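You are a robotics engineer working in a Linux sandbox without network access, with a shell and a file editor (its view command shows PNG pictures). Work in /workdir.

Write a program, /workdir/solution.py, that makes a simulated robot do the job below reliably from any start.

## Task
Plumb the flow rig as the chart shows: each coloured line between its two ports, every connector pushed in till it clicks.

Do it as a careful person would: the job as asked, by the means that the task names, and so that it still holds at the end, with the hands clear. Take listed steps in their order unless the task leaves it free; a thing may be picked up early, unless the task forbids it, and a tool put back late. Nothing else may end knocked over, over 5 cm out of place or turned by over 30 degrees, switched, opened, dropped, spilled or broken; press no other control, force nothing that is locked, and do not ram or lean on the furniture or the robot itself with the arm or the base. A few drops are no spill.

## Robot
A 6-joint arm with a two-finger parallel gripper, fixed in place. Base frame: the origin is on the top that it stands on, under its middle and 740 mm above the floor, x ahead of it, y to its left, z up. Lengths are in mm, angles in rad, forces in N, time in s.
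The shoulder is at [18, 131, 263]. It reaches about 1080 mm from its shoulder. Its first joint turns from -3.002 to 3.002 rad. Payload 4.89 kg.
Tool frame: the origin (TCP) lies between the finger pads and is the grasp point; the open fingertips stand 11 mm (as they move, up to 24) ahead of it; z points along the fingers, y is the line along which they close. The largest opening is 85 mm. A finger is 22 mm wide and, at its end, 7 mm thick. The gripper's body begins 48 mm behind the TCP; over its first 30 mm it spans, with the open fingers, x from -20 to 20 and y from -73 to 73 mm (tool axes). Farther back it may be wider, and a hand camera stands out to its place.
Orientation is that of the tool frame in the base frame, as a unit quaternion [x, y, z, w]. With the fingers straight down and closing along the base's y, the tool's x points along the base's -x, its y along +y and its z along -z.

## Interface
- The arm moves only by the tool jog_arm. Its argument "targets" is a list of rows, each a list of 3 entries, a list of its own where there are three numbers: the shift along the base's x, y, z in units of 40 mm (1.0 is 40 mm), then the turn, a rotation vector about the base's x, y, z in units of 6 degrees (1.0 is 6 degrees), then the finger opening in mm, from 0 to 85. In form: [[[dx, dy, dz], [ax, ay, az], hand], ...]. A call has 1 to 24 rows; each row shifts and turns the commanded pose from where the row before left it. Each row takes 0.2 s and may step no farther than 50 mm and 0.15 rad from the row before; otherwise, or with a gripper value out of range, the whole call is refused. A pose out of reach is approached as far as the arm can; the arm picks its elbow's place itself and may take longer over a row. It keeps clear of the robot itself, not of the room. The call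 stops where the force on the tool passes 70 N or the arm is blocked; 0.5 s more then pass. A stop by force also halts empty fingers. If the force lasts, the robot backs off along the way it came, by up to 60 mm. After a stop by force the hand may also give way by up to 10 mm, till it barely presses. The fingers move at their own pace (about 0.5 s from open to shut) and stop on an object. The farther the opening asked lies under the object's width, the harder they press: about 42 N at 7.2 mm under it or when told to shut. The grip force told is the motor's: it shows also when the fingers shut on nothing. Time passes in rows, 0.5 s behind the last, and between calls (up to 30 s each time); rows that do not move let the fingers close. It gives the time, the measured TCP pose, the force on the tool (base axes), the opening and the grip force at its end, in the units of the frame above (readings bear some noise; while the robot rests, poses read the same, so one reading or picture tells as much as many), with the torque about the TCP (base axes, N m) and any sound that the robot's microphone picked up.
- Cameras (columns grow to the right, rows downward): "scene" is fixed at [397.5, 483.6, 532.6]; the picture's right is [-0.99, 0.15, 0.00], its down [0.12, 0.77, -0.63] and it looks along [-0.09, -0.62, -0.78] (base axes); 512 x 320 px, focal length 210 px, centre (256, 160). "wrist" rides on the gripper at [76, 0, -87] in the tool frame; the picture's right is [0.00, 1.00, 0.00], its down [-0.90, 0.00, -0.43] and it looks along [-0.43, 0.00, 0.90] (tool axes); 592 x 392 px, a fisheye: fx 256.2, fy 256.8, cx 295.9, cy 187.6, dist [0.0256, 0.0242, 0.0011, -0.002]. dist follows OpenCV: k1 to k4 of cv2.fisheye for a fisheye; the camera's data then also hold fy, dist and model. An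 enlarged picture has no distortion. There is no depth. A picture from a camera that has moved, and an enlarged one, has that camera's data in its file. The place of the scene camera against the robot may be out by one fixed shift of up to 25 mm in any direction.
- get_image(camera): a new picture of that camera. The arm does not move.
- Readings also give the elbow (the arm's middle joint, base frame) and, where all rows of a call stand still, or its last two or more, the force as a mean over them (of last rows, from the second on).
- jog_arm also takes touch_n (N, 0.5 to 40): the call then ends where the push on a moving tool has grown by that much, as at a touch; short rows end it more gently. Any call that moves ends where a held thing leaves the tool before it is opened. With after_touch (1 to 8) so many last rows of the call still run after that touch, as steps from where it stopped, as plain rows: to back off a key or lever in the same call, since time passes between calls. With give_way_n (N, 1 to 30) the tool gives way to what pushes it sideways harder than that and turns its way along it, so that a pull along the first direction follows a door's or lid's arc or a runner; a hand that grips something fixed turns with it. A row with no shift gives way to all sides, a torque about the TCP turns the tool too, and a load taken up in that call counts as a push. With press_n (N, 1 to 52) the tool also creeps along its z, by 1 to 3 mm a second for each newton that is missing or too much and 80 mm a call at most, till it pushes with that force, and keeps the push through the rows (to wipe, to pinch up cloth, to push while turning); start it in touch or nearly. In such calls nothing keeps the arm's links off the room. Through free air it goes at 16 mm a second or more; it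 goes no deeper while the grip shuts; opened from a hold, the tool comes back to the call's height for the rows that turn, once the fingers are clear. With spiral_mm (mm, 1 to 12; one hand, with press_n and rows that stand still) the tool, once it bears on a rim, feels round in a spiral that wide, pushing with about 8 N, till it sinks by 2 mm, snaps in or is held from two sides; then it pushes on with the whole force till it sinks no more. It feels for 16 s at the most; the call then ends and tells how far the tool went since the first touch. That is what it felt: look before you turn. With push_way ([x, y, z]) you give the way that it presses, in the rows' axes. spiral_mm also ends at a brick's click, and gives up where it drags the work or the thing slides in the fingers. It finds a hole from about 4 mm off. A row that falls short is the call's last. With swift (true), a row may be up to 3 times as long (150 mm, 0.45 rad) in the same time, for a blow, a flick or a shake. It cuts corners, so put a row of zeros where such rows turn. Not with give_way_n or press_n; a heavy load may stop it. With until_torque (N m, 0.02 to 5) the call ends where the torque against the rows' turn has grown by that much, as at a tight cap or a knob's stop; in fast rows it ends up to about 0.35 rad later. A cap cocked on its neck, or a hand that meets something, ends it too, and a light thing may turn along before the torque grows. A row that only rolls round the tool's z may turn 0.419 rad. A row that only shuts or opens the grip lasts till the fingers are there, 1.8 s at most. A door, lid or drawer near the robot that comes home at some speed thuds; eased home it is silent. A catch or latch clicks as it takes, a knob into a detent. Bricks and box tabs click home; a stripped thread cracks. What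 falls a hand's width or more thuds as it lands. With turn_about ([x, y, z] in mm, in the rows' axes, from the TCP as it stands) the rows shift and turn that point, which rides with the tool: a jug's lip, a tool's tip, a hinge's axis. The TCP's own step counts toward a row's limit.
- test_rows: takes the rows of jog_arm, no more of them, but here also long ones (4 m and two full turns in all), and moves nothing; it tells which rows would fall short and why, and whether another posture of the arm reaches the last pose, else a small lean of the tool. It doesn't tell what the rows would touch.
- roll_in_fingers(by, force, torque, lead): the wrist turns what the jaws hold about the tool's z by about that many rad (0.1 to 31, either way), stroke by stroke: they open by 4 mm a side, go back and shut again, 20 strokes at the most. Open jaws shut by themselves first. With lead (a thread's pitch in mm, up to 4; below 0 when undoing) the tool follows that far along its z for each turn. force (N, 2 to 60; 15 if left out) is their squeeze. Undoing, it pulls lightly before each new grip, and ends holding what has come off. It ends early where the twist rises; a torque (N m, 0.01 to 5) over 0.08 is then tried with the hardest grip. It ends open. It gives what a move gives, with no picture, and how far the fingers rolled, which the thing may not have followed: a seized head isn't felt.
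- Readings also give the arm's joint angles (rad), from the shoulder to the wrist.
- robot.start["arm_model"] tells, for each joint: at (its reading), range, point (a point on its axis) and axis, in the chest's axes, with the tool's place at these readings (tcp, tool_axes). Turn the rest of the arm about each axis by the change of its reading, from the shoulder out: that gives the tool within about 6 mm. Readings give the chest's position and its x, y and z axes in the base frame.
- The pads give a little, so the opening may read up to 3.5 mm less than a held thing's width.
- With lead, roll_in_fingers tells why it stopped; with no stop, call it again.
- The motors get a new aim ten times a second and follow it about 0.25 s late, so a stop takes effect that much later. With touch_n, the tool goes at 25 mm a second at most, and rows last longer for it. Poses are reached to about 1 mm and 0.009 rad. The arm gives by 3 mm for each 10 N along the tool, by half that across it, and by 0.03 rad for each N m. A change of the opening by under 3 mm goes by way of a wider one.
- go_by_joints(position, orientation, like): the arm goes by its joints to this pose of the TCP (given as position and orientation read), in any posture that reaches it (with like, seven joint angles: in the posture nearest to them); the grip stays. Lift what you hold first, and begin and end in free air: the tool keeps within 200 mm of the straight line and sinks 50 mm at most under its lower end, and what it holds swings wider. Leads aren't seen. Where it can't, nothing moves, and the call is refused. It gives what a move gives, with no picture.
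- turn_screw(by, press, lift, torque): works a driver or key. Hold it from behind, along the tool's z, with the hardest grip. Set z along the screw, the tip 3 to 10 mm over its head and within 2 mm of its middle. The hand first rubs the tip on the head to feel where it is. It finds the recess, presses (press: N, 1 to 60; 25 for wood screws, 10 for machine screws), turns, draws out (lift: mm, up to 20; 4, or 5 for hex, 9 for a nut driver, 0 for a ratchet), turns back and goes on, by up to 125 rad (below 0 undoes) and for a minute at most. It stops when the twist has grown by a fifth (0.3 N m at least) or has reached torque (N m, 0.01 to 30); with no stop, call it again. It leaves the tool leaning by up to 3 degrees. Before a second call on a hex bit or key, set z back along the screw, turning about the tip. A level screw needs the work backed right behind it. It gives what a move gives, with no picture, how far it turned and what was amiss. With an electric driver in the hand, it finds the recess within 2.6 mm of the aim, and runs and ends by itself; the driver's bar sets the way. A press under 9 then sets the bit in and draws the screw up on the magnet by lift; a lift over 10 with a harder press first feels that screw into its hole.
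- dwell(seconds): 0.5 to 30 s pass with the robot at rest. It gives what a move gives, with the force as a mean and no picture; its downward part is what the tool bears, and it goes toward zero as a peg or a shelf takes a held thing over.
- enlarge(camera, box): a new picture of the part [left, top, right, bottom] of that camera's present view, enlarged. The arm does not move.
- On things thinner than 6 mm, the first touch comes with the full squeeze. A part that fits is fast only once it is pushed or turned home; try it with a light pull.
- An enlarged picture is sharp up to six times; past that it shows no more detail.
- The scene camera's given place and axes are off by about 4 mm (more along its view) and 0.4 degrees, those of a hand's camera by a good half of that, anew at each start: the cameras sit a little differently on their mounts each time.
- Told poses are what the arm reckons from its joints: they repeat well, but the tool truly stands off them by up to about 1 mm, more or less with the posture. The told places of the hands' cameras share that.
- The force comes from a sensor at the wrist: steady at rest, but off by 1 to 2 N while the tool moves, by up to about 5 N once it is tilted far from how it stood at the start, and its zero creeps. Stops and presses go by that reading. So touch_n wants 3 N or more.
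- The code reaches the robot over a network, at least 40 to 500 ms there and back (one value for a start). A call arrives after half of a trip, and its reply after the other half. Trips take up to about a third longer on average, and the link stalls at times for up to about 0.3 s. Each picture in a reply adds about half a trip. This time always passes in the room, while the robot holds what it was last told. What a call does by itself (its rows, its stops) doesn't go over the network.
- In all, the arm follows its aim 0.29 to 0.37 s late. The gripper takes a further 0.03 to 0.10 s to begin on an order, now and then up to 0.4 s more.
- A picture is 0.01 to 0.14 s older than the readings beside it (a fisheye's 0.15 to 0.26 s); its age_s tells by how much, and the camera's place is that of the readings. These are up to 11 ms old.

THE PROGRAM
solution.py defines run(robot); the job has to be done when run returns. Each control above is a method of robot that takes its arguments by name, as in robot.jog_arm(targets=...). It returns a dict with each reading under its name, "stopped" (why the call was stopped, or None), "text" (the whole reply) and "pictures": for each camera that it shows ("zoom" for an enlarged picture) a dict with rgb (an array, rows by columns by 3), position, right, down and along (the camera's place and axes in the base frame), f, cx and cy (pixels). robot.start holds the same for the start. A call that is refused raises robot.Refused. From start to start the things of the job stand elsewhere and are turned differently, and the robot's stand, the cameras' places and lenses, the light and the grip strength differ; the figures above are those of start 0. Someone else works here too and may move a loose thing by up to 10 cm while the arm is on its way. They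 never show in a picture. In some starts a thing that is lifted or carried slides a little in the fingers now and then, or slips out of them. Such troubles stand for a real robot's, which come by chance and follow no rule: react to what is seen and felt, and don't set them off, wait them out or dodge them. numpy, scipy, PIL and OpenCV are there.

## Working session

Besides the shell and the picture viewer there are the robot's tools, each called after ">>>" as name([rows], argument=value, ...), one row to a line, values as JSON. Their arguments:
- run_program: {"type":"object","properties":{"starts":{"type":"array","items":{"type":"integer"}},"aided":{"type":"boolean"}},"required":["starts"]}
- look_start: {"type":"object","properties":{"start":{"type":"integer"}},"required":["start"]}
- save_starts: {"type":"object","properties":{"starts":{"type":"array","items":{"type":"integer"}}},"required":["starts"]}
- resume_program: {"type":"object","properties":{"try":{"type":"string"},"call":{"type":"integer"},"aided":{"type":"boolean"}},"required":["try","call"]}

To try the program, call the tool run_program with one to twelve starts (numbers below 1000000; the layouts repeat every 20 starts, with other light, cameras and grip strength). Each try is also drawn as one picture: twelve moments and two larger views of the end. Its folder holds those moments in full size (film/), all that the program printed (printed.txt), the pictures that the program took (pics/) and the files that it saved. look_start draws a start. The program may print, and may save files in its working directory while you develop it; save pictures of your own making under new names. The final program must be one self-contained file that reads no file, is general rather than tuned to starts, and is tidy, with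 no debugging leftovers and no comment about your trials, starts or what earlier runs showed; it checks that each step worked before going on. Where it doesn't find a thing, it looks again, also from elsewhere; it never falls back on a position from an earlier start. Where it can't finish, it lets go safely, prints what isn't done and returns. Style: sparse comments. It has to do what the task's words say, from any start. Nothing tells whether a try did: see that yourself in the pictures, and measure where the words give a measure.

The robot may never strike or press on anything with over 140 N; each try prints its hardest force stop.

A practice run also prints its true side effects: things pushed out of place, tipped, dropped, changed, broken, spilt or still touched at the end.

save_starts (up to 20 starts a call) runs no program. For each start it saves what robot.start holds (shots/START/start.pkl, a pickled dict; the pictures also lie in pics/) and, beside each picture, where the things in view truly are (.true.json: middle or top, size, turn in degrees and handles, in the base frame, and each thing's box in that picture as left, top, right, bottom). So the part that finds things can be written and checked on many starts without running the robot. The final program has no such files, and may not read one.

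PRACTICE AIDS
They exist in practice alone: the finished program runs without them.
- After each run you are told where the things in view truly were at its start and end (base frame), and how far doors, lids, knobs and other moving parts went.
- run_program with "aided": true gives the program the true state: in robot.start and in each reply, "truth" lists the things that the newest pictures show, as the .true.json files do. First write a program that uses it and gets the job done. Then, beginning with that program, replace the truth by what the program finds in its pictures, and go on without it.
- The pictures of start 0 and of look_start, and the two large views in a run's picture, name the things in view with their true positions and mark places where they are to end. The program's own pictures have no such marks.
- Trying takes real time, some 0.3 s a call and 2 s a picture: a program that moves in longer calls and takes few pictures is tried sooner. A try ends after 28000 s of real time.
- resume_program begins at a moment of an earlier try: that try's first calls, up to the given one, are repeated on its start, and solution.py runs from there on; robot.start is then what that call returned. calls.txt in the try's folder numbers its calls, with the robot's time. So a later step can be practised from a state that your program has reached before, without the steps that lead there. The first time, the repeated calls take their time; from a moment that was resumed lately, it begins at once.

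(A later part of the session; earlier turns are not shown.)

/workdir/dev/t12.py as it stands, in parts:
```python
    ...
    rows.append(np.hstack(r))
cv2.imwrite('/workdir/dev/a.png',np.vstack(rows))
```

```bash
cd /workdir; cat runs/015_start14/debug.txt
```

```text
[48s #51] rig [ 81.6 237.2   0. ] 45.1 ggyyrbrb [ 3.1 -0.8 -1.2]
[58s #59] map1 R(140,52,-95d) R(97,56,-95d) B(273,50,-88d) B(317,52,-87d) G(222,60,-93d) G(178,62,-93d) Y(457,64,-116d) Y(417,83,-116d)
[58s #59] clear yellow R(97,56,-95d) 36 -1
[58s #59] pick R(97,56,-95d) 
[63s #63]  close R(97,57,-95d) z 6.7 pitch -2 fit 0.97 (False, 0, 0)
[73s #70]  held [-0.2 -0.  -0.2] pitch 1.0 fit 1.00 gap 12.0 t 11
[73s #70] put_down [32.2 81.6 25.9]
[93s #83] map2 R(31,72,-100d) R(137,53,-75d) B(273,50,-87d) B(317,52,-88d) G(178,62,-93d) G(222,60,-92d) Y(457,64,-116d) Y(417,83,-116d)
[93s #83] clear yellow G(178,62,-93d) 78 -1
[93s #83] pick G(178,62,-93d) 
[98s #87]  close G(178,62,-93d) z 6.7 pitch -2 fit 0.96 (False, 0, 0)
[107s #93]  held [-0.5  0.   0. ] pitch 0.9 fit 1.00 gap 12.0 t 21
[107s #93] put_down [74.2 81.6 25.9]
[127s #106] map3 R(31,72,-101d) R(137,53,-75d) B(317,52,-88d) B(273,50,-87d) G(216,63,-63d) G(72,72,-110d) Y(457,64,-116d) Y(417,83,-116d)
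[127s #106] clear yellow G(216,63,-63d) 120 -1
[127s #106] pick G(216,63,-63d) 
[133s #110]  close G(216,64,-63d) z 6.5 pitch -1 fit 0.95 (False, 0, 0)
[143s #117]  held [-0.4  0.   0.6] pitch 0.8 fit 1.00 gap 12.0 t 31
[143s #117] put_down [ 92.2 121.6  25.9]
[161s #130] map4 R(31,71,-101d) R(137,54,-76d) B(317,52,-88d) B(273,50,-88d) G(81,105,-87d) G(96,112,-95d) Y(457,64,-116d) Y(417,83,-116d)
[161s #130] clear yellow B(317,52,-88d) 369 1
[161s #130] pick B(317,52,-88d) 
[167s #134]  close B(317,53,-88d) z 7.8 pitch -2 fit 0.95 (False, 0, 0)
[178s #142]  held [-1.7 -0.   0.9] pitch 0.2 fit 1.00 gap 12.0 t 41
[178s #142] put_down [373.2  81.6  25.9]
[198s #155] map5 R(31,71,-101d) R(137,54,-76d) B(278,54,-104d) B(375,71,-81d) G(96,112,-95d) G(81,105,-87d) Y(457,64,-116d) Y(417,83,-116d)
[198s #155] clear yellow B(278,54,-104d) 327 1
[198s #155] pick B(278,54,-104d) 
[204s #159]  close B(279,54,-104d) z 5.4 pitch -1 fit 1.00 (False, 0, 0)
[215s #167]  held [ 1.6  0.  -1. ] pitch 2.5 fit 1.00 gap 12.0 t 51
[215s #167] put_down [331.2  81.6  25.9]
[234s #180] map6 R(31,72,-101d) R(137,54,-76d) B(332,75,-88d) B(377,69,-83d) G(96,112,-95d) G(81,106,-87d) Y(457,64,-116d) Y(417,83,-116d)
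[234s #180] clear yellow R(137,54,-76d) 285 1
[234s #180] pick R(137,54,-76d) 
[239s #184]  close R(137,54,-76d) z 5.8 pitch -1 fit 0.99 (False, 0, 0)
[249s #191]  held [ 0.2 -0.  -0.4] pitch 0.5 fit 1.00 gap 12.0 t 61
[249s #191] put_down [289.2  81.6  25.9]
[269s #204] map7 R(44,81,-148d) R(290,70,-57d) B(332,75,-89d) B(377,69,-83d) G(93,103,-130d) G(104,94,-138d) Y(457,64,-116d) Y(417,83,-116d)
[269s #204] pick Y(417,83,-116d) 
[276s #208]  close Y(418,83,-116d) z 6.3 pitch -1 fit 0.97 (False, 0, 0)
[286s #215]  held [ 0.  -0.  -0.2] pitch 0.9 fit 0.95 gap 12.0 t 71
[286s #215] plug 2
[299s #222]  feel [-0.   0.  -0.3] [-0.  -0.  -0.2] pitch 0.7 fit 1.00 t 74
[312s #229]  depth 9.3 ['snap'] [ 0.1 -9.1 -0.1]
[325s #239] map8 R(290,70,-57d) R(45,81,-147d) B(332,75,-89d) B(372,71,-84d) G(93,103,-129d) G(105,94,-139d) Y(385,106,-19d)
[347s #249] draw_out yellow 90 True
[357s #257] map9 R(290,66,-50d) R(45,81,-146d) B(331,75,-87d) B(372,71,-84d) G(104,94,-138d) G(93,103,-127d) Y(291,137,-15d)
[357s #257] pick Y(291,137,-15d) 
[364s #261]  close Y(291,136,-16d) z 6.1 pitch -1 fit 0.97 (False, 0, 0)
[375s #269]  held [ 1.6  0.1 -0.3] pitch 1.5 fit 0.95 gap 12.0 t 90
[375s #269] plug 3
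[389s #276]  feel [-0.1  0.  -0.6] [ 1.  0. -0.] pitch 1.1 fit 0.95 t 93
[401s #283]  depth 9.0 ['snap'] [-0.  -8.8 -0.1]
[414s #293] map10 R(290,66,-50d) R(45,81,-146d) B(331,75,-87d) B(372,71,-84d) G(104,94,-139d) G(92,103,-127d)
[414s #293] pick B(372,71,-84d) 
[420s #297]  close B(373,72,-84d) z 7.1 pitch -2 fit 0.97 (False, 0, 0)
[429s #303]  held [-0.4 -0.1 -0.6] pitch 0.3 fit 1.00 gap 12.0 t 101
[429s #303] plug 7
[441s #310]  feel [-0.  -0.   0.1] [ 0.3 -0.  -1. ] pitch 1.0 fit 1.00 t 104
[454s #317]  depth 9.3 ['snap'] [ 0.2 -9.2  0.4]
[466s #327] map11 R(290,66,-50d) R(45,81,-146d) B(345,78,-138d) G(104,94,-139d) G(93,103,-127d)
[466s #327] pick B(345,78,-138d) 
[472s #331]  close B(346,78,-138d) z 6.4 pitch -2 fit 1.00 (False, 0, 0)
[481s #337]  held [-0.1 -0.1 -0.6] pitch 1.0 fit 1.00 gap 11.5 t 111
[481s #337] plug 5
[494s #344]  feel [-0.2  0.  -0.3] [ 0.1 -0.1 -0.6] pitch 1.2 fit 1.00 t 114
[506s #351]  depth 9.3 ['snap'] [ 0.1 -9.2  0. ]
[519s #361] map12 R(290,66,-50d) R(45,81,-146d) G(104,94,-139d) G(93,103,-127d)
[519s #361] pick R(290,66,-50d) 
[525s #365]  close R(290,66,-50d) z 6.2 pitch -1 fit 0.99 (False, 0, -0.1)
[534s #371]  held [ 0.4 -0.1 -1.6] pitch 0.5 fit 0.86 gap 12.0 t 120
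[534s #371] plug 4
[547s #378]  feel [-0.2 -0.  -0.1] [ 0.  -0.2 -1.5] pitch 0.0 fit 0.95 t 123
[559s #385]  depth 9.2 ['snap'] [-0.2 -8.9  0.4]
[572s #395] map13 R(54,87,-151d) G(100,103,-152d)
[572s #395] pick R(54,87,-151d) 
[578s #399]  close R(55,87,-150d) z 6.9 pitch -2 fit 0.85 (False, 0.15, 0)
[590s #407]  held [-0.8 -0.1  0.6] pitch 0.1 fit 1.00 gap 11.5 t 127
[590s #407] plug 6
[604s #414]  feel [-0.3 -0.  -0.2] [ 0.3 -0.1 -0.1] pitch 0.9 fit 0.95 t 130
[616s #421]  depth 9.3 ['snap'] [-0.4 -9.2  0.1]
[629s #431] map14 G(100,101,-153d)
[653s #441] draw_out green 94 True
[666s #450] map15 G(98,173,-161d) G(122,85,-142d)
[666s #450] pick G(98,173,-161d) 
[679s #455]  close G(99,173,-160d) z 6.2 pitch -2 fit 1.00 (False, 0, 0)
[690s #463]  held [ 0.6 -0.1  0.1] pitch 1.2 fit 1.00 gap 12.0 t 135
[690s #463] plug 0
[710s #471]  feel [ 0.1  0.  -0.4] [ 0.6 -0.1 -0.2] pitch 1.0 fit 1.00 t 138
[723s #478]  depth 9.5 ['snap'] [ 0.3 -9.3  0.1]
[736s #488] map16 G(138,37,-54d)
[757s #498] draw_out green 66 True
[766s #506] map17 G(124,67,-27d)
[766s #506] pick G(124,67,-27d) 
[773s #510]  close G(124,67,-27d) z 5.8 pitch -1 fit 0.83 (False, 0, 0)
[783s #517]  held [ 1.6 -0.  -0.4] pitch 1.6 fit 1.00 gap 12.0 t 142
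[783s #517] plug 1
[796s #524]  feel [-0.3  0.  -0.3] [ 0.9 -0.   0. ] pitch 1.0 fit 1.00 t 145
[809s #531]  depth 9.3 ['snap'] [ 0.  -9.2 -0.3]
[840s #557] DONE cpu 38
```

```bash
cd /workdir; r=runs/015_start14; grep -B14 -E "^stopped" $r/replies.txt | grep -E "^#|^stopped|^position|^contact" | grep -v "as was asked" | grep -B3 -A0 "^stopped" | cut -c1-300; cat > dev/maps.py <<'E'
import sys,glob,cv2,numpy as np
run=sys.argv[1]; fs=sorted(glob.glob(f'/workdir/runs/{run}/map*.png'))+glob.glob(f'/workdir/runs/{run}/final.png')
if len(sys.argv)>2: fs=[fs[int(i)-1] for i in sys.argv[2].split(',')]
ims=[]
for f in fs:
    im=cv2.imread(f)
    if im.shape[1]>1000: im=im[60:,160:]
    im=im[:340,90:790].copy(); cv2.putText(im,f.split('/')[-1][:-4],(5,330),0,.6,(0,0,0),2); ims.append(np.pad(im,((0,3),(0,3),(0,0))))
n=3 if len(ims)>4 else 2
while len(ims)%n: ims.append(ims[0]*0)
m=np.vstack([np.hstack(ims[i:i+n]) for i in range(0,len(ims),n)])
s=min(1,1650/m.shape[1]); cv2.imwrite('/workdir/dev/a.png',cv2.resize(m,None,fx=s,fy=s,interpolation=cv2.INTER_AREA))
E
python3 dev/maps.py 015_start14
```

```text
contact_force: [-0.6, 0.2, -0.9]
position: [110.4, 364.6, 26.3]
contact_force: [0.5, -0.9, -1.4]
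stopped in row 3: the force on the tool passed its limit at 70 N (the readings are from after the stop); the commanded pose is now the measured one
```

View /workdir/dev/a.png

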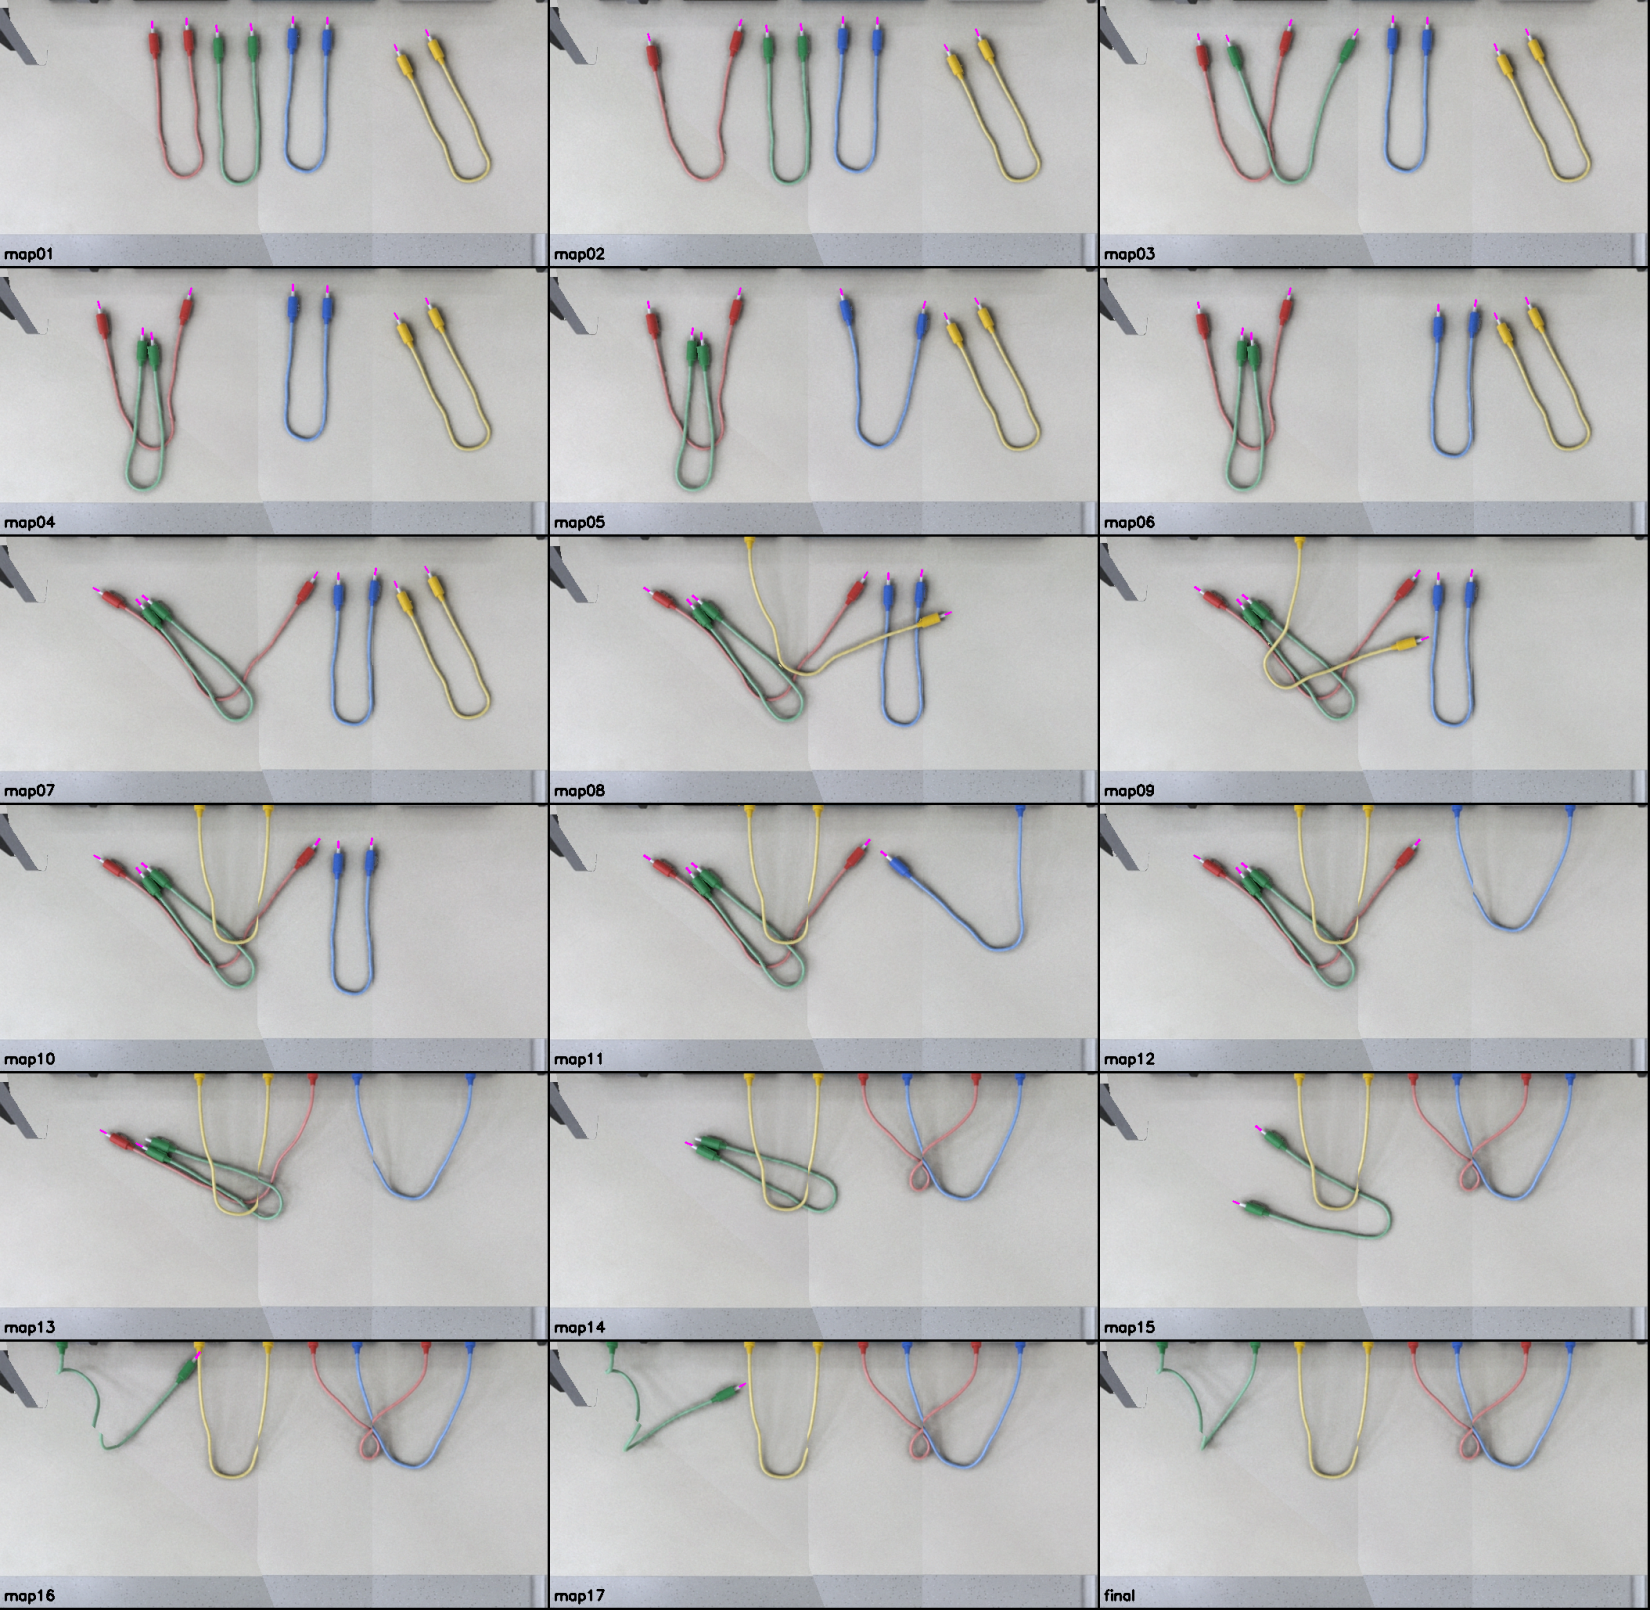

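```bash
cd /workdir && wc -l src/*.py && cat src/a_geo.py src/b_see.py
```

```text
  378 src/a_geo.py
  195 src/b_see.py
   74 src/c_rig.py
  259 src/d_hand.py
  234 src/e_job.py
 1140 total
"""Plumbs the flow rig: reads the chart, then clicks each connector into its port."""
import cv2
import numpy as np
from scipy.ndimage import map_coordinates
from scipy.spatial.transform import Rotation

EX, EY, EZ = np.eye(3)

# The hand, in the tool frame.
CAMERA_AT = np.array([75.6, 0.0, -87.4])
CAMERA_AXES = np.array([[0, 1, 0], [-0.9026, 0, -0.4305], [-0.4305, 0, 0.9026]]).T
PAD_HALF, TIP_OPEN, TIP_SHUT = 11.0, 11.0, 24.0

# A connector, measured along its axis from the front of its coloured body.
BODY_R, BODY_LEN, BOOT_LEN, NOSE_LEN, TUBE_R = 6.0, 24.0, 8.0, 9.0, 2.0
HOLE_R, RING_RADII = 2.6, (8.25, 9.2)
HUES = {"red": 0.0, "blue": 127.0, "green": 208.0, "yellow": 277.0}


class Trouble(Exception):
    """A step did not work."""


def unit(v):
    v = np.asarray(v, float)
    return v / (np.linalg.norm(v, axis=-1, keepdims=True) + 1e-12)


def turn(rotvec):
    return Rotation.from_rotvec(rotvec).as_matrix()


def rotvec(matrix):
    return Rotation.from_matrix(matrix).as_rotvec()


def wrap(angle):
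    return (angle + np.pi) % (2 * np.pi) - np.pi


def axes_along(direction):
    """Axes whose x is the direction and whose y is level."""
    x = unit(direction)
    y = unit(np.cross(EZ, x))
    return np.column_stack([x, y, np.cross(x, y)])


def hand_axes(forward, tilt=0.0, roll=0.0):
    """Fingers down, the camera behind them, the fingertips leaning forward by tilt."""
    return axes_along(forward) @ turn(EX * roll) @ turn(EY * (np.pi - tilt))


def heading(axes):
    return np.arctan2(axes[1, 1], axes[0, 1])


class View:
    """A picture and the camera that took it."""

    def __init__(self, picture, frame, mount):
        self.rgb = picture["rgb"].astype(np.float32)
        self.f, self.centre = picture["f"], np.array([picture["cx"], picture["cy"]])
        told = np.column_stack([picture[k] for k in ("right", "down", "along")])
        axes = turn(rotvec(frame[1].T @ told @ CAMERA_AXES.T))
        at = (np.asarray(picture["position"]) - frame[0]) @ frame[1] - axes @ CAMERA_AT
        self.tool = at, axes
        self.eye, self.axes = at + axes @ mount[0], axes @ mount[1]
        grey = self.rgb.mean(2)
        self.white = np.median(self.rgb[grey >= np.median(grey)], axis=0)

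    def project(self, points):
        d = (points - self.eye) @ self.axes
        return self.centre + self.f * d[..., :2] / np.maximum(d[..., 2:], 1e-3)

    def ray(self, pixels):
        d = (np.asarray(pixels, float) - self.centre) / self.f
        return unit(np.concatenate([d, np.ones_like(d[..., :1])], -1) @ self.axes.T)

    def scale(self, point):
        return self.f / ((point - self.eye) @ self.axes[:, 2])

    def shows(self, pixels, margin=1):
        high, wide = self.rgb.shape[:2]
        x, y = pixels[..., 0], pixels[..., 1]
        return (x > margin) & (y > margin) & (x < wide - 1 - margin) & (y < high - 1 - margin)

    def resample(self, points):
        """White-balanced colours at a grid of points, and where the picture has them."""
        pixels = self.project(points).astype(np.float32)
        return cv2.remap(self.rgb / self.white.astype(np.float32), pixels, None, cv2.INTER_LINEAR), self.shows(pixels)

    def darkness(self):
        return 1 - (self.rgb / self.white).mean(2)

    def colourfulness(self, colour):
        r, g, b = np.moveaxis(self.rgb / self.white, 2, 0)
        return {"red": r - (g + b) / 2, "green": g - 0.7 * r - 0.3 * b,
                "blue": b - 0.7 * r - 0.3 * g, "yellow": (r + g) / 2 - b}[colour]


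def tints(balanced):
    """For each line colour, how strongly each pixel has it: 0.3 on a tube, 0.8 or more on a connector."""
    log = np.log(balanced + 0.03)
    a, b = log[..., 0] - log[..., 1], log[..., 2] - log[..., 1]
    strength = np.hypot(a, b) * (balanced.max(-1) > 0.2)
    hue = np.arctan2(b, a)
    return {c: strength * (abs(wrap(hue - np.radians(h))) < 0.42) for c, h in HUES.items()}


def edge_offsets(signal, pixels, normals, reach):
    """How far along each normal the signal falls most steeply, and how steeply."""
    steps = np.arange(-reach - 0.5, reach + 0.6, 0.5)
    spots = pixels[:, None] + normals[:, None] * steps[:, None]
    fall = -np.diff(map_coordinates(signal, [spots[..., 1], spots[..., 0]], order=1, mode="nearest"), axis=1) * 2
    steps = (steps[1:] + steps[:-1]) / 2
    best = (fall * (1 - 0.5 * (steps / (reach + 1)) ** 2)).argmax(1)
    peak = fall[np.arange(len(best)), best]
    mass = np.clip(fall - 0.5 * peak[:, None], 0, None) * (abs(steps - steps[best, None]) < 3)
    return (mass * steps).sum(1) / (mass.sum(1) + 1e-9), peak


def best_shift(signal, pixels, normals, reach):
    """The shift of a whole outline that lays it on the most edges."""
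    down, right = np.gradient(cv2.GaussianBlur(signal, (0, 0), max(1.0, reach / 30)))
    steps = np.linspace(-reach, reach, 61)
    shifts = np.stack(np.meshgrid(steps, steps), -1).reshape(-1, 2)
    spots = np.clip(np.round(pixels[:, None] + shifts).astype(int), 0, np.array(signal.shape[::-1]) - 1)
    fall = -right[spots[..., 1], spots[..., 0]] * normals[:, :1] - down[spots[..., 1], spots[..., 0]] * normals[:, 1:]
    return shifts[(np.sign(fall) * np.sqrt(abs(fall))).sum(0).argmax()]


def track(pose, spread, views, signals, outline, search, reaches):
    """Moves a rigid model till its outline lies on falling edges of the signals.

    Returns its pose and the share of the outline that fits. search and reaches are in mm;
    spread is how uncertain the given pose is, along and about its own axes.
    """
    signals = [cv2.GaussianBlur(s.astype(np.float32), (0, 0), 0.8) for s in signals]
    spread, x = np.asarray(spread, float), np.zeros(6)

    def place(x):
        return pose[0] + pose[1] @ (x * spread)[:3], pose[1] @ turn((x * spread)[3:])

    def misfit(x):
        at, axes = place(x)
        return np.concatenate([np.sum((v.project(at + m @ axes.T) - p) * n, 1) for v, m, p, n in marks])

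    for stage, reach in enumerate(reaches):
        at, axes = place(x)
        marks, peaks = [], []
        for view, signal in zip(views, signals):
            model, normals = outline(view, at, axes)
            pixels = view.project(at + model @ axes.T)
            keep = view.shows(pixels, 3)
            if keep.sum() < 6:
                continue
            model, normals, pixels = model[keep], normals[keep], pixels[keep]
            scale = view.scale(at + axes @ model.mean(0))
            if stage == 0 and search:
                pixels = pixels + best_shift(signal, pixels, normals, search * scale)
            offsets, peak = edge_offsets(signal, pixels, normals, max(2.0, reach * scale))
            marks.append((view, model, pixels + normals * offsets[:, None], normals))
            peaks.append(peak)
        if not marks:
            return pose, 0.0
        peaks = np.concatenate(peaks)
        clear = np.clip(peaks / max(np.percentile(peaks, 70), 0.02), 0, 1) ** 2
        for give in ((30, 8, 2, 1) if stage < len(reaches) - 2 else (2, 1, 0.6)):
            miss = misfit(x)
            slope = np.column_stack([(misfit(x + 1e-3 * e) - miss) / 1e-3 for e in np.eye(6)])
            weight = clear / (1 + (miss / give) ** 2)
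            x = x - np.linalg.solve(slope.T @ (slope * weight[:, None]) + np.eye(6), slope.T @ (miss * weight) + x)
    return place(x), float(np.mean((abs(misfit(x)) < 1.2) & (clear > 0.03)))


def image_normals(view, points, tangents, outward):
    pixels = view.project(points)
    along = view.project(points + 0.1 * tangents) - pixels
    normals = unit(along[:, ::-1] * [-1, 1])
    return normals * np.sign(np.sum(normals * (view.project(points + 0.1 * outward) - pixels), 1))[:, None]


def finger_outline(view, at, axes):
    """Edges of the open fingers against the bench, from the camera's place on the hand."""
    edges = [((11, 44.3, TIP_OPEN - 2.8), (11, 48, TIP_OPEN - 2.8), EZ, 6),
             ((7, 42.65, TIP_OPEN), (-5, 42.65, TIP_OPEN), -EY, 10),
             ((-11, 42.9, TIP_OPEN - 6), (-11, 42.9, TIP_OPEN - 18), -EY, 12)]
    side = np.array([1, np.sign(view.rgb.shape[1] / 2 - view.centre[0]), 1])
    model = np.vstack([np.linspace(a, b, n) for a, b, _, n in edges]) * side - CAMERA_AT
    tangents = np.vstack([np.tile(unit(np.subtract(b, a)), (n, 1)) for a, b, _, n in edges]) * side
    outward = np.vstack([np.tile(o, (n, 1)) for _, _, o, n in edges]) * side
    return model, image_normals(view, at + model @ axes.T, tangents @ axes.T, outward @ axes.T)


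def port_outline(view, at, axes):
    """A port's hole and the top of its ring, as seen between the shut fingers; its face is the xz plane."""
    angles = np.concatenate([np.linspace(0, 2 * np.pi, 30, endpoint=False), *[np.linspace(1.15, np.pi - 1.15, 10)] * 2])
    radial = np.column_stack([np.cos(angles), 0 * angles, np.sin(angles)])
    model = radial * np.repeat([HOLE_R, *RING_RADII], [30, 10, 10])[:, None]
    outward = radial * np.repeat([1, -1, 1], [30, 10, 10])[:, None] @ axes.T
    return model, image_normals(view, at + model @ axes.T, np.cross(outward, axes[:, 1]), outward)


def circle(along, radius, angles):
    return np.column_stack([np.full(len(angles), along), radius * np.cos(angles), radius * np.sin(angles)])


def connector_outline(view, at, axes):
    """The silhouette of a connector's body, and the edge between its boot and its tube."""
    angles = np.arange(0, 2 * np.pi, 0.1)
    rims = np.vstack([circle(0, BODY_R, angles), circle(1 - BODY_LEN, BODY_R, angles),
                      circle(-BODY_LEN, BODY_R - 1, angles)])
    pixels = view.project(at + rims @ axes.T)
    hull = cv2.convexHull(pixels.astype(np.float32), returnPoints=False)[:, 0]
    hull = np.append(hull, hull[0])
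    run = np.append(0, np.cumsum(np.linalg.norm(np.diff(pixels[hull], axis=0), axis=1)))
    stops = np.linspace(0, run[-1], 80, endpoint=False)
    model = np.column_stack([np.interp(stops, run, rims[hull, k]) for k in range(3)])
    points = view.project(at + model @ axes.T)
    normals = unit((np.roll(points, 1, 0) - np.roll(points, -1, 0))[:, ::-1] * [-1, 1])
    normals *= np.sign(np.sum(normals * (points - points.mean(0)), 1))[:, None]
    eye = (view.eye - at) @ axes
    across = unit(np.cross(EX, eye))
    keep = (model[:, 0] > -BODY_LEN / 2) | (abs(model @ across) > 4.4)
    boot = circle(-BODY_LEN - BOOT_LEN, TUBE_R + 0.1, np.arctan2(eye[2], eye[1]) + np.linspace(-0.7, 0.7, 9))
    back = unit(view.project(at - 40 * axes[:, 0]) - view.project(at))
    return np.vstack([model[keep], boot]), np.vstack([normals[keep], np.tile(back, (len(boot), 1))])


def held_outline(view, at, axes):
    """The part of a connector's outline that the pads leave free."""
    model, normals = connector_outline(view, at, axes)
    keep = (abs(model[:, 1]) < 4.7) & ((model[:, 0] > -1) | (model[:, 0] < -BODY_LEN - 1))
    return model[keep], normals[keep]


class Arm:
    """Moves and looks in a frame of our choosing."""

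    def __init__(self, robot):
        self.robot, self.reading, self.model = robot, robot.start, robot.start["arm_model"]
        self.chest = np.array(robot.start["chest position"]), np.array(robot.start["chest axes"]).T
        self.lens = robot.start["pictures"]["wrist"]
        self.frame = np.zeros(3), np.eye(3)
        self.mount = CAMERA_AT, CAMERA_AXES
        self.grip, self.heard = 85.0, ""

    @property
    def at(self):
        return (np.array(self.reading["position"]) - self.frame[0]) @ self.frame[1]

    @property
    def axes(self):
        return self.frame[1].T @ Rotation.from_quat(self.reading["orientation"]).as_matrix()

    @property
    def force(self):
        return np.array(self.reading.get("mean force", self.reading["contact_force"])) @ self.frame[1]

    @property
    def gap(self):
        return self.reading["finger_gap"]

    def reframe(self, at, axes):
        self.frame = self.frame[0] + self.frame[1] @ at, self.frame[1] @ axes

    def joints_for(self, at, axes):
        """Joint angles for a pose in the arm's present posture, or None if it has none."""
        chest_at, chest_axes = self.chest
        goal = (self.frame[0] + self.frame[1] @ at - chest_at) @ chest_axes
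        goal_axes = chest_axes.T @ self.frame[1] @ axes
        m = self.model
        q = np.array(m["at"])
        shoulder, tcp = np.array(m["point"][0]), np.array(m["tcp"])
        swing = wrap(np.arctan2(*(goal - shoulder)[1::-1]) - np.arctan2(*(tcp - shoulder)[1::-1]))
        q[0] += swing
        q[-1] += wrap(swing - heading(goal_axes) + heading(np.array(m["tool_axes"]).T))
        for _ in range(40):
            spin, shift, pivots, hinges = np.eye(3), np.zeros(3), [], []
            for point, axis, change in zip(np.array(m["point"]), np.array(m["axis"]), q - m["at"]):
                pivots.append(spin @ point + shift)
                hinges.append(spin @ axis)
                spin = spin @ turn(axis * change)
                shift = pivots[-1] - spin @ point
            tip = spin @ tcp + shift
            miss = np.append((goal - tip) / 300, rotvec(goal_axes @ (spin @ np.array(m["tool_axes"]).T).T))
            if np.linalg.norm(miss) < 1e-3:
                q[-1] = wrap(q[-1])
                return q
            slope = np.vstack([np.cross(hinges, tip - np.array(pivots)).T / 300, np.transpose(hinges)])
            step = slope.T @ np.linalg.solve(slope @ slope.T + 1e-4 * np.eye(6), miss)
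            q += step / max(1.0, abs(step).max() / 0.3)
        return None

    def reaches(self, at, axes, elbow=(0.2, 2.74)):
        """Whether a pose keeps the joints off their ends, and the elbow off the mast behind the base."""
        q = self.joints_for(np.asarray(at, float), axes)
        if q is None:
            return False
        low, high = np.array(self.model["range"]).T
        inside = np.all((low == high) | ((q > low + 0.05) & (q < high - 0.05)))
        return inside and elbow[0] < q[3] < elbow[1] and q[1] > -0.24

    def jog(self, steps, **options):
        """Runs (shift, turn) steps; returns the reason if they were stopped."""
        rows = [[list(self.frame[1] @ shift / 40), list(np.degrees(self.frame[1] @ spin) / 6), self.grip]
                for shift, spin in steps]
        calls = int(np.ceil(len(rows) / 24))
        for k in range(calls):
            part = rows[k * len(rows) // calls:(k + 1) * len(rows) // calls]
            self.reading = self.robot.jog_arm(targets=part, **options)
            self.heard += str(self.reading.get("heard", "")) + " "
            if self.reading["stopped"]:
                break
        return self.reading["stopped"]

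    def nudge(self, shift, rows=1, rest=2, **options):
        still = np.zeros(3)
        return self.jog([(np.asarray(shift, float) / rows, still)] * rows + [(still, still)] * rest, **options)

        self.grip = float(opening)
        self.nudge(np.zeros(3))

    def move(self, *stops, axes=None, pace=45.0, grip=None, **options):
        """Goes through places, or (place, axes) pairs, turning the way that the wrist allows."""
        self.grip = self.grip if grip is None else float(grip)
        at, now, wrist = self.at, self.axes, self.reading["joint angles"][-1]
        steps = []
        for stop in stops:
            goal, goal_axes = stop if isinstance(stop, tuple) else (stop, now if axes is None else axes)
            goal = np.asarray(goal, float)
            yaw = wrap(heading(goal_axes) - heading(now))
            joints = self.joints_for(goal, goal_axes)
            if joints is not None:
                yaw += 2 * np.pi * np.round((wrist - joints[-1] - yaw) / (2 * np.pi))
                wrist = joints[-1]
            lean = rotvec(turn(-yaw * EZ) @ goal_axes @ now.T)
            count = int(np.ceil(max(np.linalg.norm(goal - at) / pace, np.hypot(yaw, np.linalg.norm(lean)) / 0.13, 1)))
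            spins = [turn(EZ * yaw * s) @ turn(lean * s) for s in np.linspace(0, 1, count + 1)]
            steps += [((goal - at) / count, rotvec(b @ a.T)) for a, b in zip(spins, spins[1:])]
            at, now = goal, goal_axes
        stopped = self.jog(steps + [(np.zeros(3), np.zeros(3))] * 2, **options)
        if stopped or np.linalg.norm(self.at - at) > 12:
            raise Trouble(f"the arm did not get to its goal ({stopped})")

    def settle(self, goal, within=0.6):
        for _ in range(3):
            if np.linalg.norm(goal - self.at) > within:
                self.nudge(0.7 * (goal - self.at))

    def tile(self, box):
        picture = self.robot.enlarge(camera="wrist", box=[int(round(b)) for b in box])["pictures"]["zoom"]
        return View(picture, self.frame, self.mount)

    def look_at(self, point, radius):
        """An enlarged picture of a ball round the point."""
        d = ((point - self.at) @ self.axes - self.mount[0]) @ self.mount[1]
        angle = np.arctan2(np.hypot(d[0], d[1]), d[2])
        bent = angle * (1 + sum(k * angle ** (2 * i + 2) for i, k in enumerate(self.lens["dist"])))
        middle = np.array([self.lens["cx"], self.lens["cy"]]) + self.lens["f"] * bent * unit(d[:2])
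        half = np.clip(self.lens["f"] * radius / np.linalg.norm(d), 48, 190)
        middle = np.clip(middle, half, np.array(self.lens["rgb"].shape[1::-1]) - half)
        return self.tile([*(middle - half), *(middle + half)])

    def calibrate(self):
        """Finds from the open fingers how the camera sits on its mount."""
        self.mount = CAMERA_AT, CAMERA_AXES
        views = [self.look_at(self.at + self.axes @ [0, side * 45, 0], 24) for side in (-1, 1)]
        at, axes = views[0].tool
        (seen_at, seen_axes), fit = track((at + axes @ CAMERA_AT, axes), [3, 3, 3, 0.004, 0.004, 0.004], views,
                                          [v.darkness() for v in views], finger_outline, 7, (0.7, 0.5, 0.3, 0.3))
        back = seen_axes.T @ axes
        shift = seen_axes.T @ (at + axes @ CAMERA_AT - seen_at)
        if fit < 0.8 or np.linalg.norm(shift) > 12:
            return False
        self.mount = CAMERA_AT + shift, back @ CAMERA_AXES
        return True


class Connector:
    """at is the middle of its body's front; the nose points along the x of axes."""

    def __init__(self, colour, at, axes, score=1.0):
        self.colour, self.at, self.axes, self.score = colour, at, axes, score

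    @property
    def nose(self):
        return self.axes[:, 0]

    @property
    def middle(self):
        return self.at - self.nose * BODY_LEN / 2

    @property
    def tip(self):
        return self.at + self.nose * NOSE_LEN

    def carried(self, at, axes):
        """From the tool's frame to the frame that the tool stands in."""
        return Connector(self.colour, at + axes @ self.at, axes @ self.axes, self.score)

    def relative(self, at, axes):
        return Connector(self.colour, (self.at - at) @ axes, axes.T @ self.axes, self.score)

    def matches(self, other, within):
        return self.colour == other.colour and np.linalg.norm(self.middle - other.middle) < within

    def refined(self, views, spread, search, outline=connector_outline):
        (at, axes), fit = track((self.at, self.axes), spread, views, [v.colourfulness(self.colour) for v in views],
                                outline, search, (2.5, 1.5, 1.0, 0.5, 0.35))
        return Connector(self.colour, at, axes, fit)


def disc(diameter):
    size = int(round(diameter)) | 1
    return cv2.getStructuringElement(cv2.MORPH_ELLIPSE, (size, size))


class BenchMap:
    """What the views show at a height over the bench, at a pixel a millimetre."""

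    def __init__(self, views, low, high, height=5.0):
        self.views, self.low = views, np.array(low, float)
        x, y = np.meshgrid(np.arange(low[0], high[0]), np.arange(low[1], high[1]))
        self.points = np.dstack([x, y, np.full(x.shape, height)]).astype(np.float32)
        self.image, sharpest = np.ones(x.shape + (3,), np.float32), np.zeros(x.shape)
        for view in views:
            colours, shown = view.resample(self.points)
            detail = shown * view.f * (view.eye[2] / np.linalg.norm(self.points - view.eye, axis=2)) ** 2
            detail *= np.where(cv2.erode((colours.max(2) > 0.3).astype(np.uint8), disc(3)), 1, 0.01)
            better = detail > sharpest
            self.image[better], sharpest[better] = colours[better], detail[better]
        self.tints = tints(cv2.GaussianBlur(self.image, (0, 0), 0.6))
        self.lines = {c: (t > 0.2).astype(np.float32) for c, t in self.tints.items()}
        self.others = {c: sum(m for o, m in self.lines.items() if o != c) for c in HUES}
        self.bodies = cv2.morphologyEx((sum(self.tints.values()) > 0.5).astype(np.float32), cv2.MORPH_OPEN, disc(7))

    def sample(self, layer, points, outside=0.0):
        cells = points[..., :2] - self.low
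        return map_coordinates(layer, [cells[..., 1], cells[..., 0]], order=1, cval=outside)

    def covered(self, layer, at, way, along, across):
        """How many mm2 of a layer lie in two strips, one on either side of a line through at."""
        s, w = np.meshgrid(np.arange(*along), np.arange(*across) + 0.5)
        axes = axes_along(way * [1, 1, 0])
        return sum(self.sample(layer, at + np.dstack([s, side * w, 0 * s]) @ axes.T).sum() for side in (-1, 1))

    def follow(self, colour, at, way):
        """Points 4 mm apart along a tube."""
        tube = np.maximum(np.clip(self.tints[colour] / 0.3, 0, 1), 0.5 * self.others[colour]).astype(np.float32)
        tube = cv2.GaussianBlur(tube, (0, 0), 1.2)
        bends, angle, path = np.linspace(-0.5, 0.5, 21), np.arctan2(way[1], way[0]), [at * [1, 1, 0] + EZ * TUBE_R]
        for _ in range(110):
            ways = np.column_stack([np.cos(angle + bends), np.sin(angle + bends), 0 * bends])
            ahead = self.sample(tube, path[-1] + ways[:, None] * np.array([3, 6, 9, 12])[:, None]).mean(1)
            k = (ahead - 0.2 * bends ** 2).argmax()
            if ahead[k] < 0.2:
                break
            angle += bends[k]
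            path.append(path[-1] + 4 * ways[k])

    def connectors(self, colour):
        """Connectors of a colour, the clearest first."""
        tint = self.tints[colour]
        solid = np.clip((tint - 0.45) / 0.25, 0, 1).astype(np.float32)
        pale = np.clip((tint - 0.12) / 0.1, 0, 1).astype(np.float32)
        crossed = self.others[colour]
        body = np.array([(s, w) for s in np.arange(-10, 11, 2.5) for w in (-4, 0, 4)])
        boot = np.array([(s, w) for s in (-15, -17, -19) for w in (-1, 1)])
        tube = np.array([(s, 0) for s in (-23, -26, -29)])
        around = np.array([(s, w) for s in (-9, -3, 3, 9) for w in (-9.5, 9.5)] + [(17, -4), (17, 0), (17, 4), (20, 0)]
                          + [(-20, -6), (-20, 6), (-28, 0)])
        angles = np.arange(0, 2 * np.pi, np.pi / 18)
        spins = np.array([[np.cos(angles), np.sin(angles)], [-np.sin(angles), np.cos(angles)]]).transpose(2, 0, 1)
        shifts = np.stack(np.meshgrid(*[np.arange(-10, 11, 2.0)] * 2), -1).reshape(-1, 1, 1, 2)
        cores = cv2.morphologyEx((solid > 0.5).astype(np.uint8), cv2.MORPH_OPEN, disc(5))
        count, labels, stats, _ = cv2.connectedComponentsWithStats(cores)
        filled, found = np.maximum(solid, 0.6 * crossed), []
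        for k in np.argsort(-stats[:, 4]):
            if k == 0 or not 45 < stats[k, 4] < 1300:
                continue
            left = np.argwhere(labels == k)[:, ::-1] + self.low
            for _ in range(2):
                seed = left[np.linalg.norm(left - left.mean(0), axis=1).argmin()]

                def mean(layer, shape):
                    return self.sample(layer, seed + shifts + shape @ spins).mean(-1)

                score = (0.55 * (mean(solid, body) + mean(filled, body)) / 2 + 0.3 * mean(filled, boot)
                         + 0.15 * mean(np.maximum(pale, 0.6 * crossed), tube) - 0.8 * mean(solid, around))
                i, j = np.unravel_index(score.argmax(), score.shape)
                middle, nose = np.append(seed + shifts[i, 0, 0], BODY_R), np.append(spins[j, 0], 0)
                found.append(Connector(colour, middle + nose * BODY_LEN / 2, axes_along(nose), score[i, j]))
                left = left[np.any(abs((left - middle[:2]) @ spins[j].T + [4, 0]) > [20, 9], axis=1)]
                if len(left) < 90:
                    break
        kept = []
        for c in sorted(found, key=lambda c: -c.score):
            if c.score > 0.5 and all(np.linalg.norm(c.middle - k.middle) > 11 for k in kept):
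                kept.append(c)
        return kept


def ring_guesses(view):
    """Where the rings with a hole in the middle are, by their size in the picture."""
    grey = view.rgb.mean(2)
    shade = grey / (cv2.morphologyEx(cv2.GaussianBlur(grey, (0, 0), 1), cv2.MORPH_CLOSE, np.ones((25, 25))) + 1)
    contours, tree = cv2.findContours((shade < 0.84).astype(np.uint8), cv2.RETR_TREE, cv2.CHAIN_APPROX_NONE)
    guesses = []
    for contour, (_, _, child, _) in zip(contours, tree[0] if contours else []):
        if len(contour) < 40 or child < 0 or tree[0][child][2] < 0 or len(contours[child]) < 30:
            continue
        middle, size, _ = cv2.fitEllipse(contour)
        if abs(cv2.contourArea(contour) / (np.pi / 4 * size[0] * size[1]) - 1) > 0.06:
            continue
        if shade[int(round(middle[1])), int(round(middle[0]))] > 0.7:
            continue
        ray = view.ray(middle)
        rims = [cv2.convexHull(c)[:, 0] for c in (contour, contours[child])]
        widths = [np.arccos((view.ray(r) @ view.ray(r).T).min()) for r in rims]
        guesses.append(view.eye + ray * 2 * sum(RING_RADII) / sum(widths))
    return guesses


def ports_in(views):
    """The ports that at least two of the views show from different places."""
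    sightings = []
    for view in views:
        for guess in ring_guesses(view):
            ray = unit(guess - view.eye)
            sightings.append((guess, view.eye, ray, np.eye(3) - np.outer(ray, ray)))
    pairs = []
    for i, a in enumerate(sightings):
        for b in sightings[:i]:
            if a[2] @ b[2] < 0.985 and np.linalg.norm(a[1] - b[1]) > 20:
                point = np.linalg.solve(a[3] + b[3], a[3] @ a[1] + b[3] @ b[1])
                slack = max(np.linalg.norm(point - s[0]) / np.linalg.norm(point - s[1]) for s in (a, b))
                if slack < 0.06 and np.linalg.norm(a[3] @ (point - a[1])) < 1.5:
                    pairs.append(point)
    ports = []
    while pairs:
        near = np.linalg.norm(np.array(pairs) - pairs[0], axis=1) < 20
        ports.append(np.median(np.array(pairs)[near], axis=0))
        pairs = [p for p, n in zip(pairs, near) if not n]
    return np.array(ports).reshape(-1, 3)


def chart_dots(view, above):
    """The chart's port dots along the rig's x, as (place, colour); None unless they form a full row."""
    high, wide = view.rgb.shape[:2]
    rays = view.ray(np.dstack(np.meshgrid(np.arange(wide), np.arange(high))))
    over_rig = (rays[..., 1] < -0.2) & (view.eye[2] - rays[..., 2] * (view.eye[1] + 45) / rays[..., 1].clip(None, -0.2) > above)
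    dots = []
    for colour, tint in tints(cv2.GaussianBlur(view.rgb, (0, 0), 0.7) / view.white).items():
        depth = cv2.distanceTransform(((tint > 0.5) & over_rig).astype(np.uint8), cv2.DIST_L2, 5)
        for _ in range(2):
            y, x = np.unravel_index(depth.argmax(), depth.shape)
            dots.append((x, y, depth[y, x], colour))
            cv2.circle(depth, (int(x), int(y)), int(3 * depth[y, x]) + 2, 0, -1)
    spots, sizes = np.array([d[:2] for d in dots], float), np.array([d[2] for d in dots])
    off_row = abs((spots - spots.mean(0)) @ np.linalg.svd(spots - spots.mean(0))[2][1])
    if sizes.min() < max(2.5, 0.55 * sizes.max()) or off_row.max() > sizes.mean():
        return None
    rays = view.ray(spots)
    return sorted(zip(rays[:, 0] / -rays[:, 1], [d[3] for d in dots]))


def grouping(places):
    """Which gaps in a row of ports lie between modules."""
    gaps = np.diff(places)
    return list(gaps > 1.4 * gaps.min())
```

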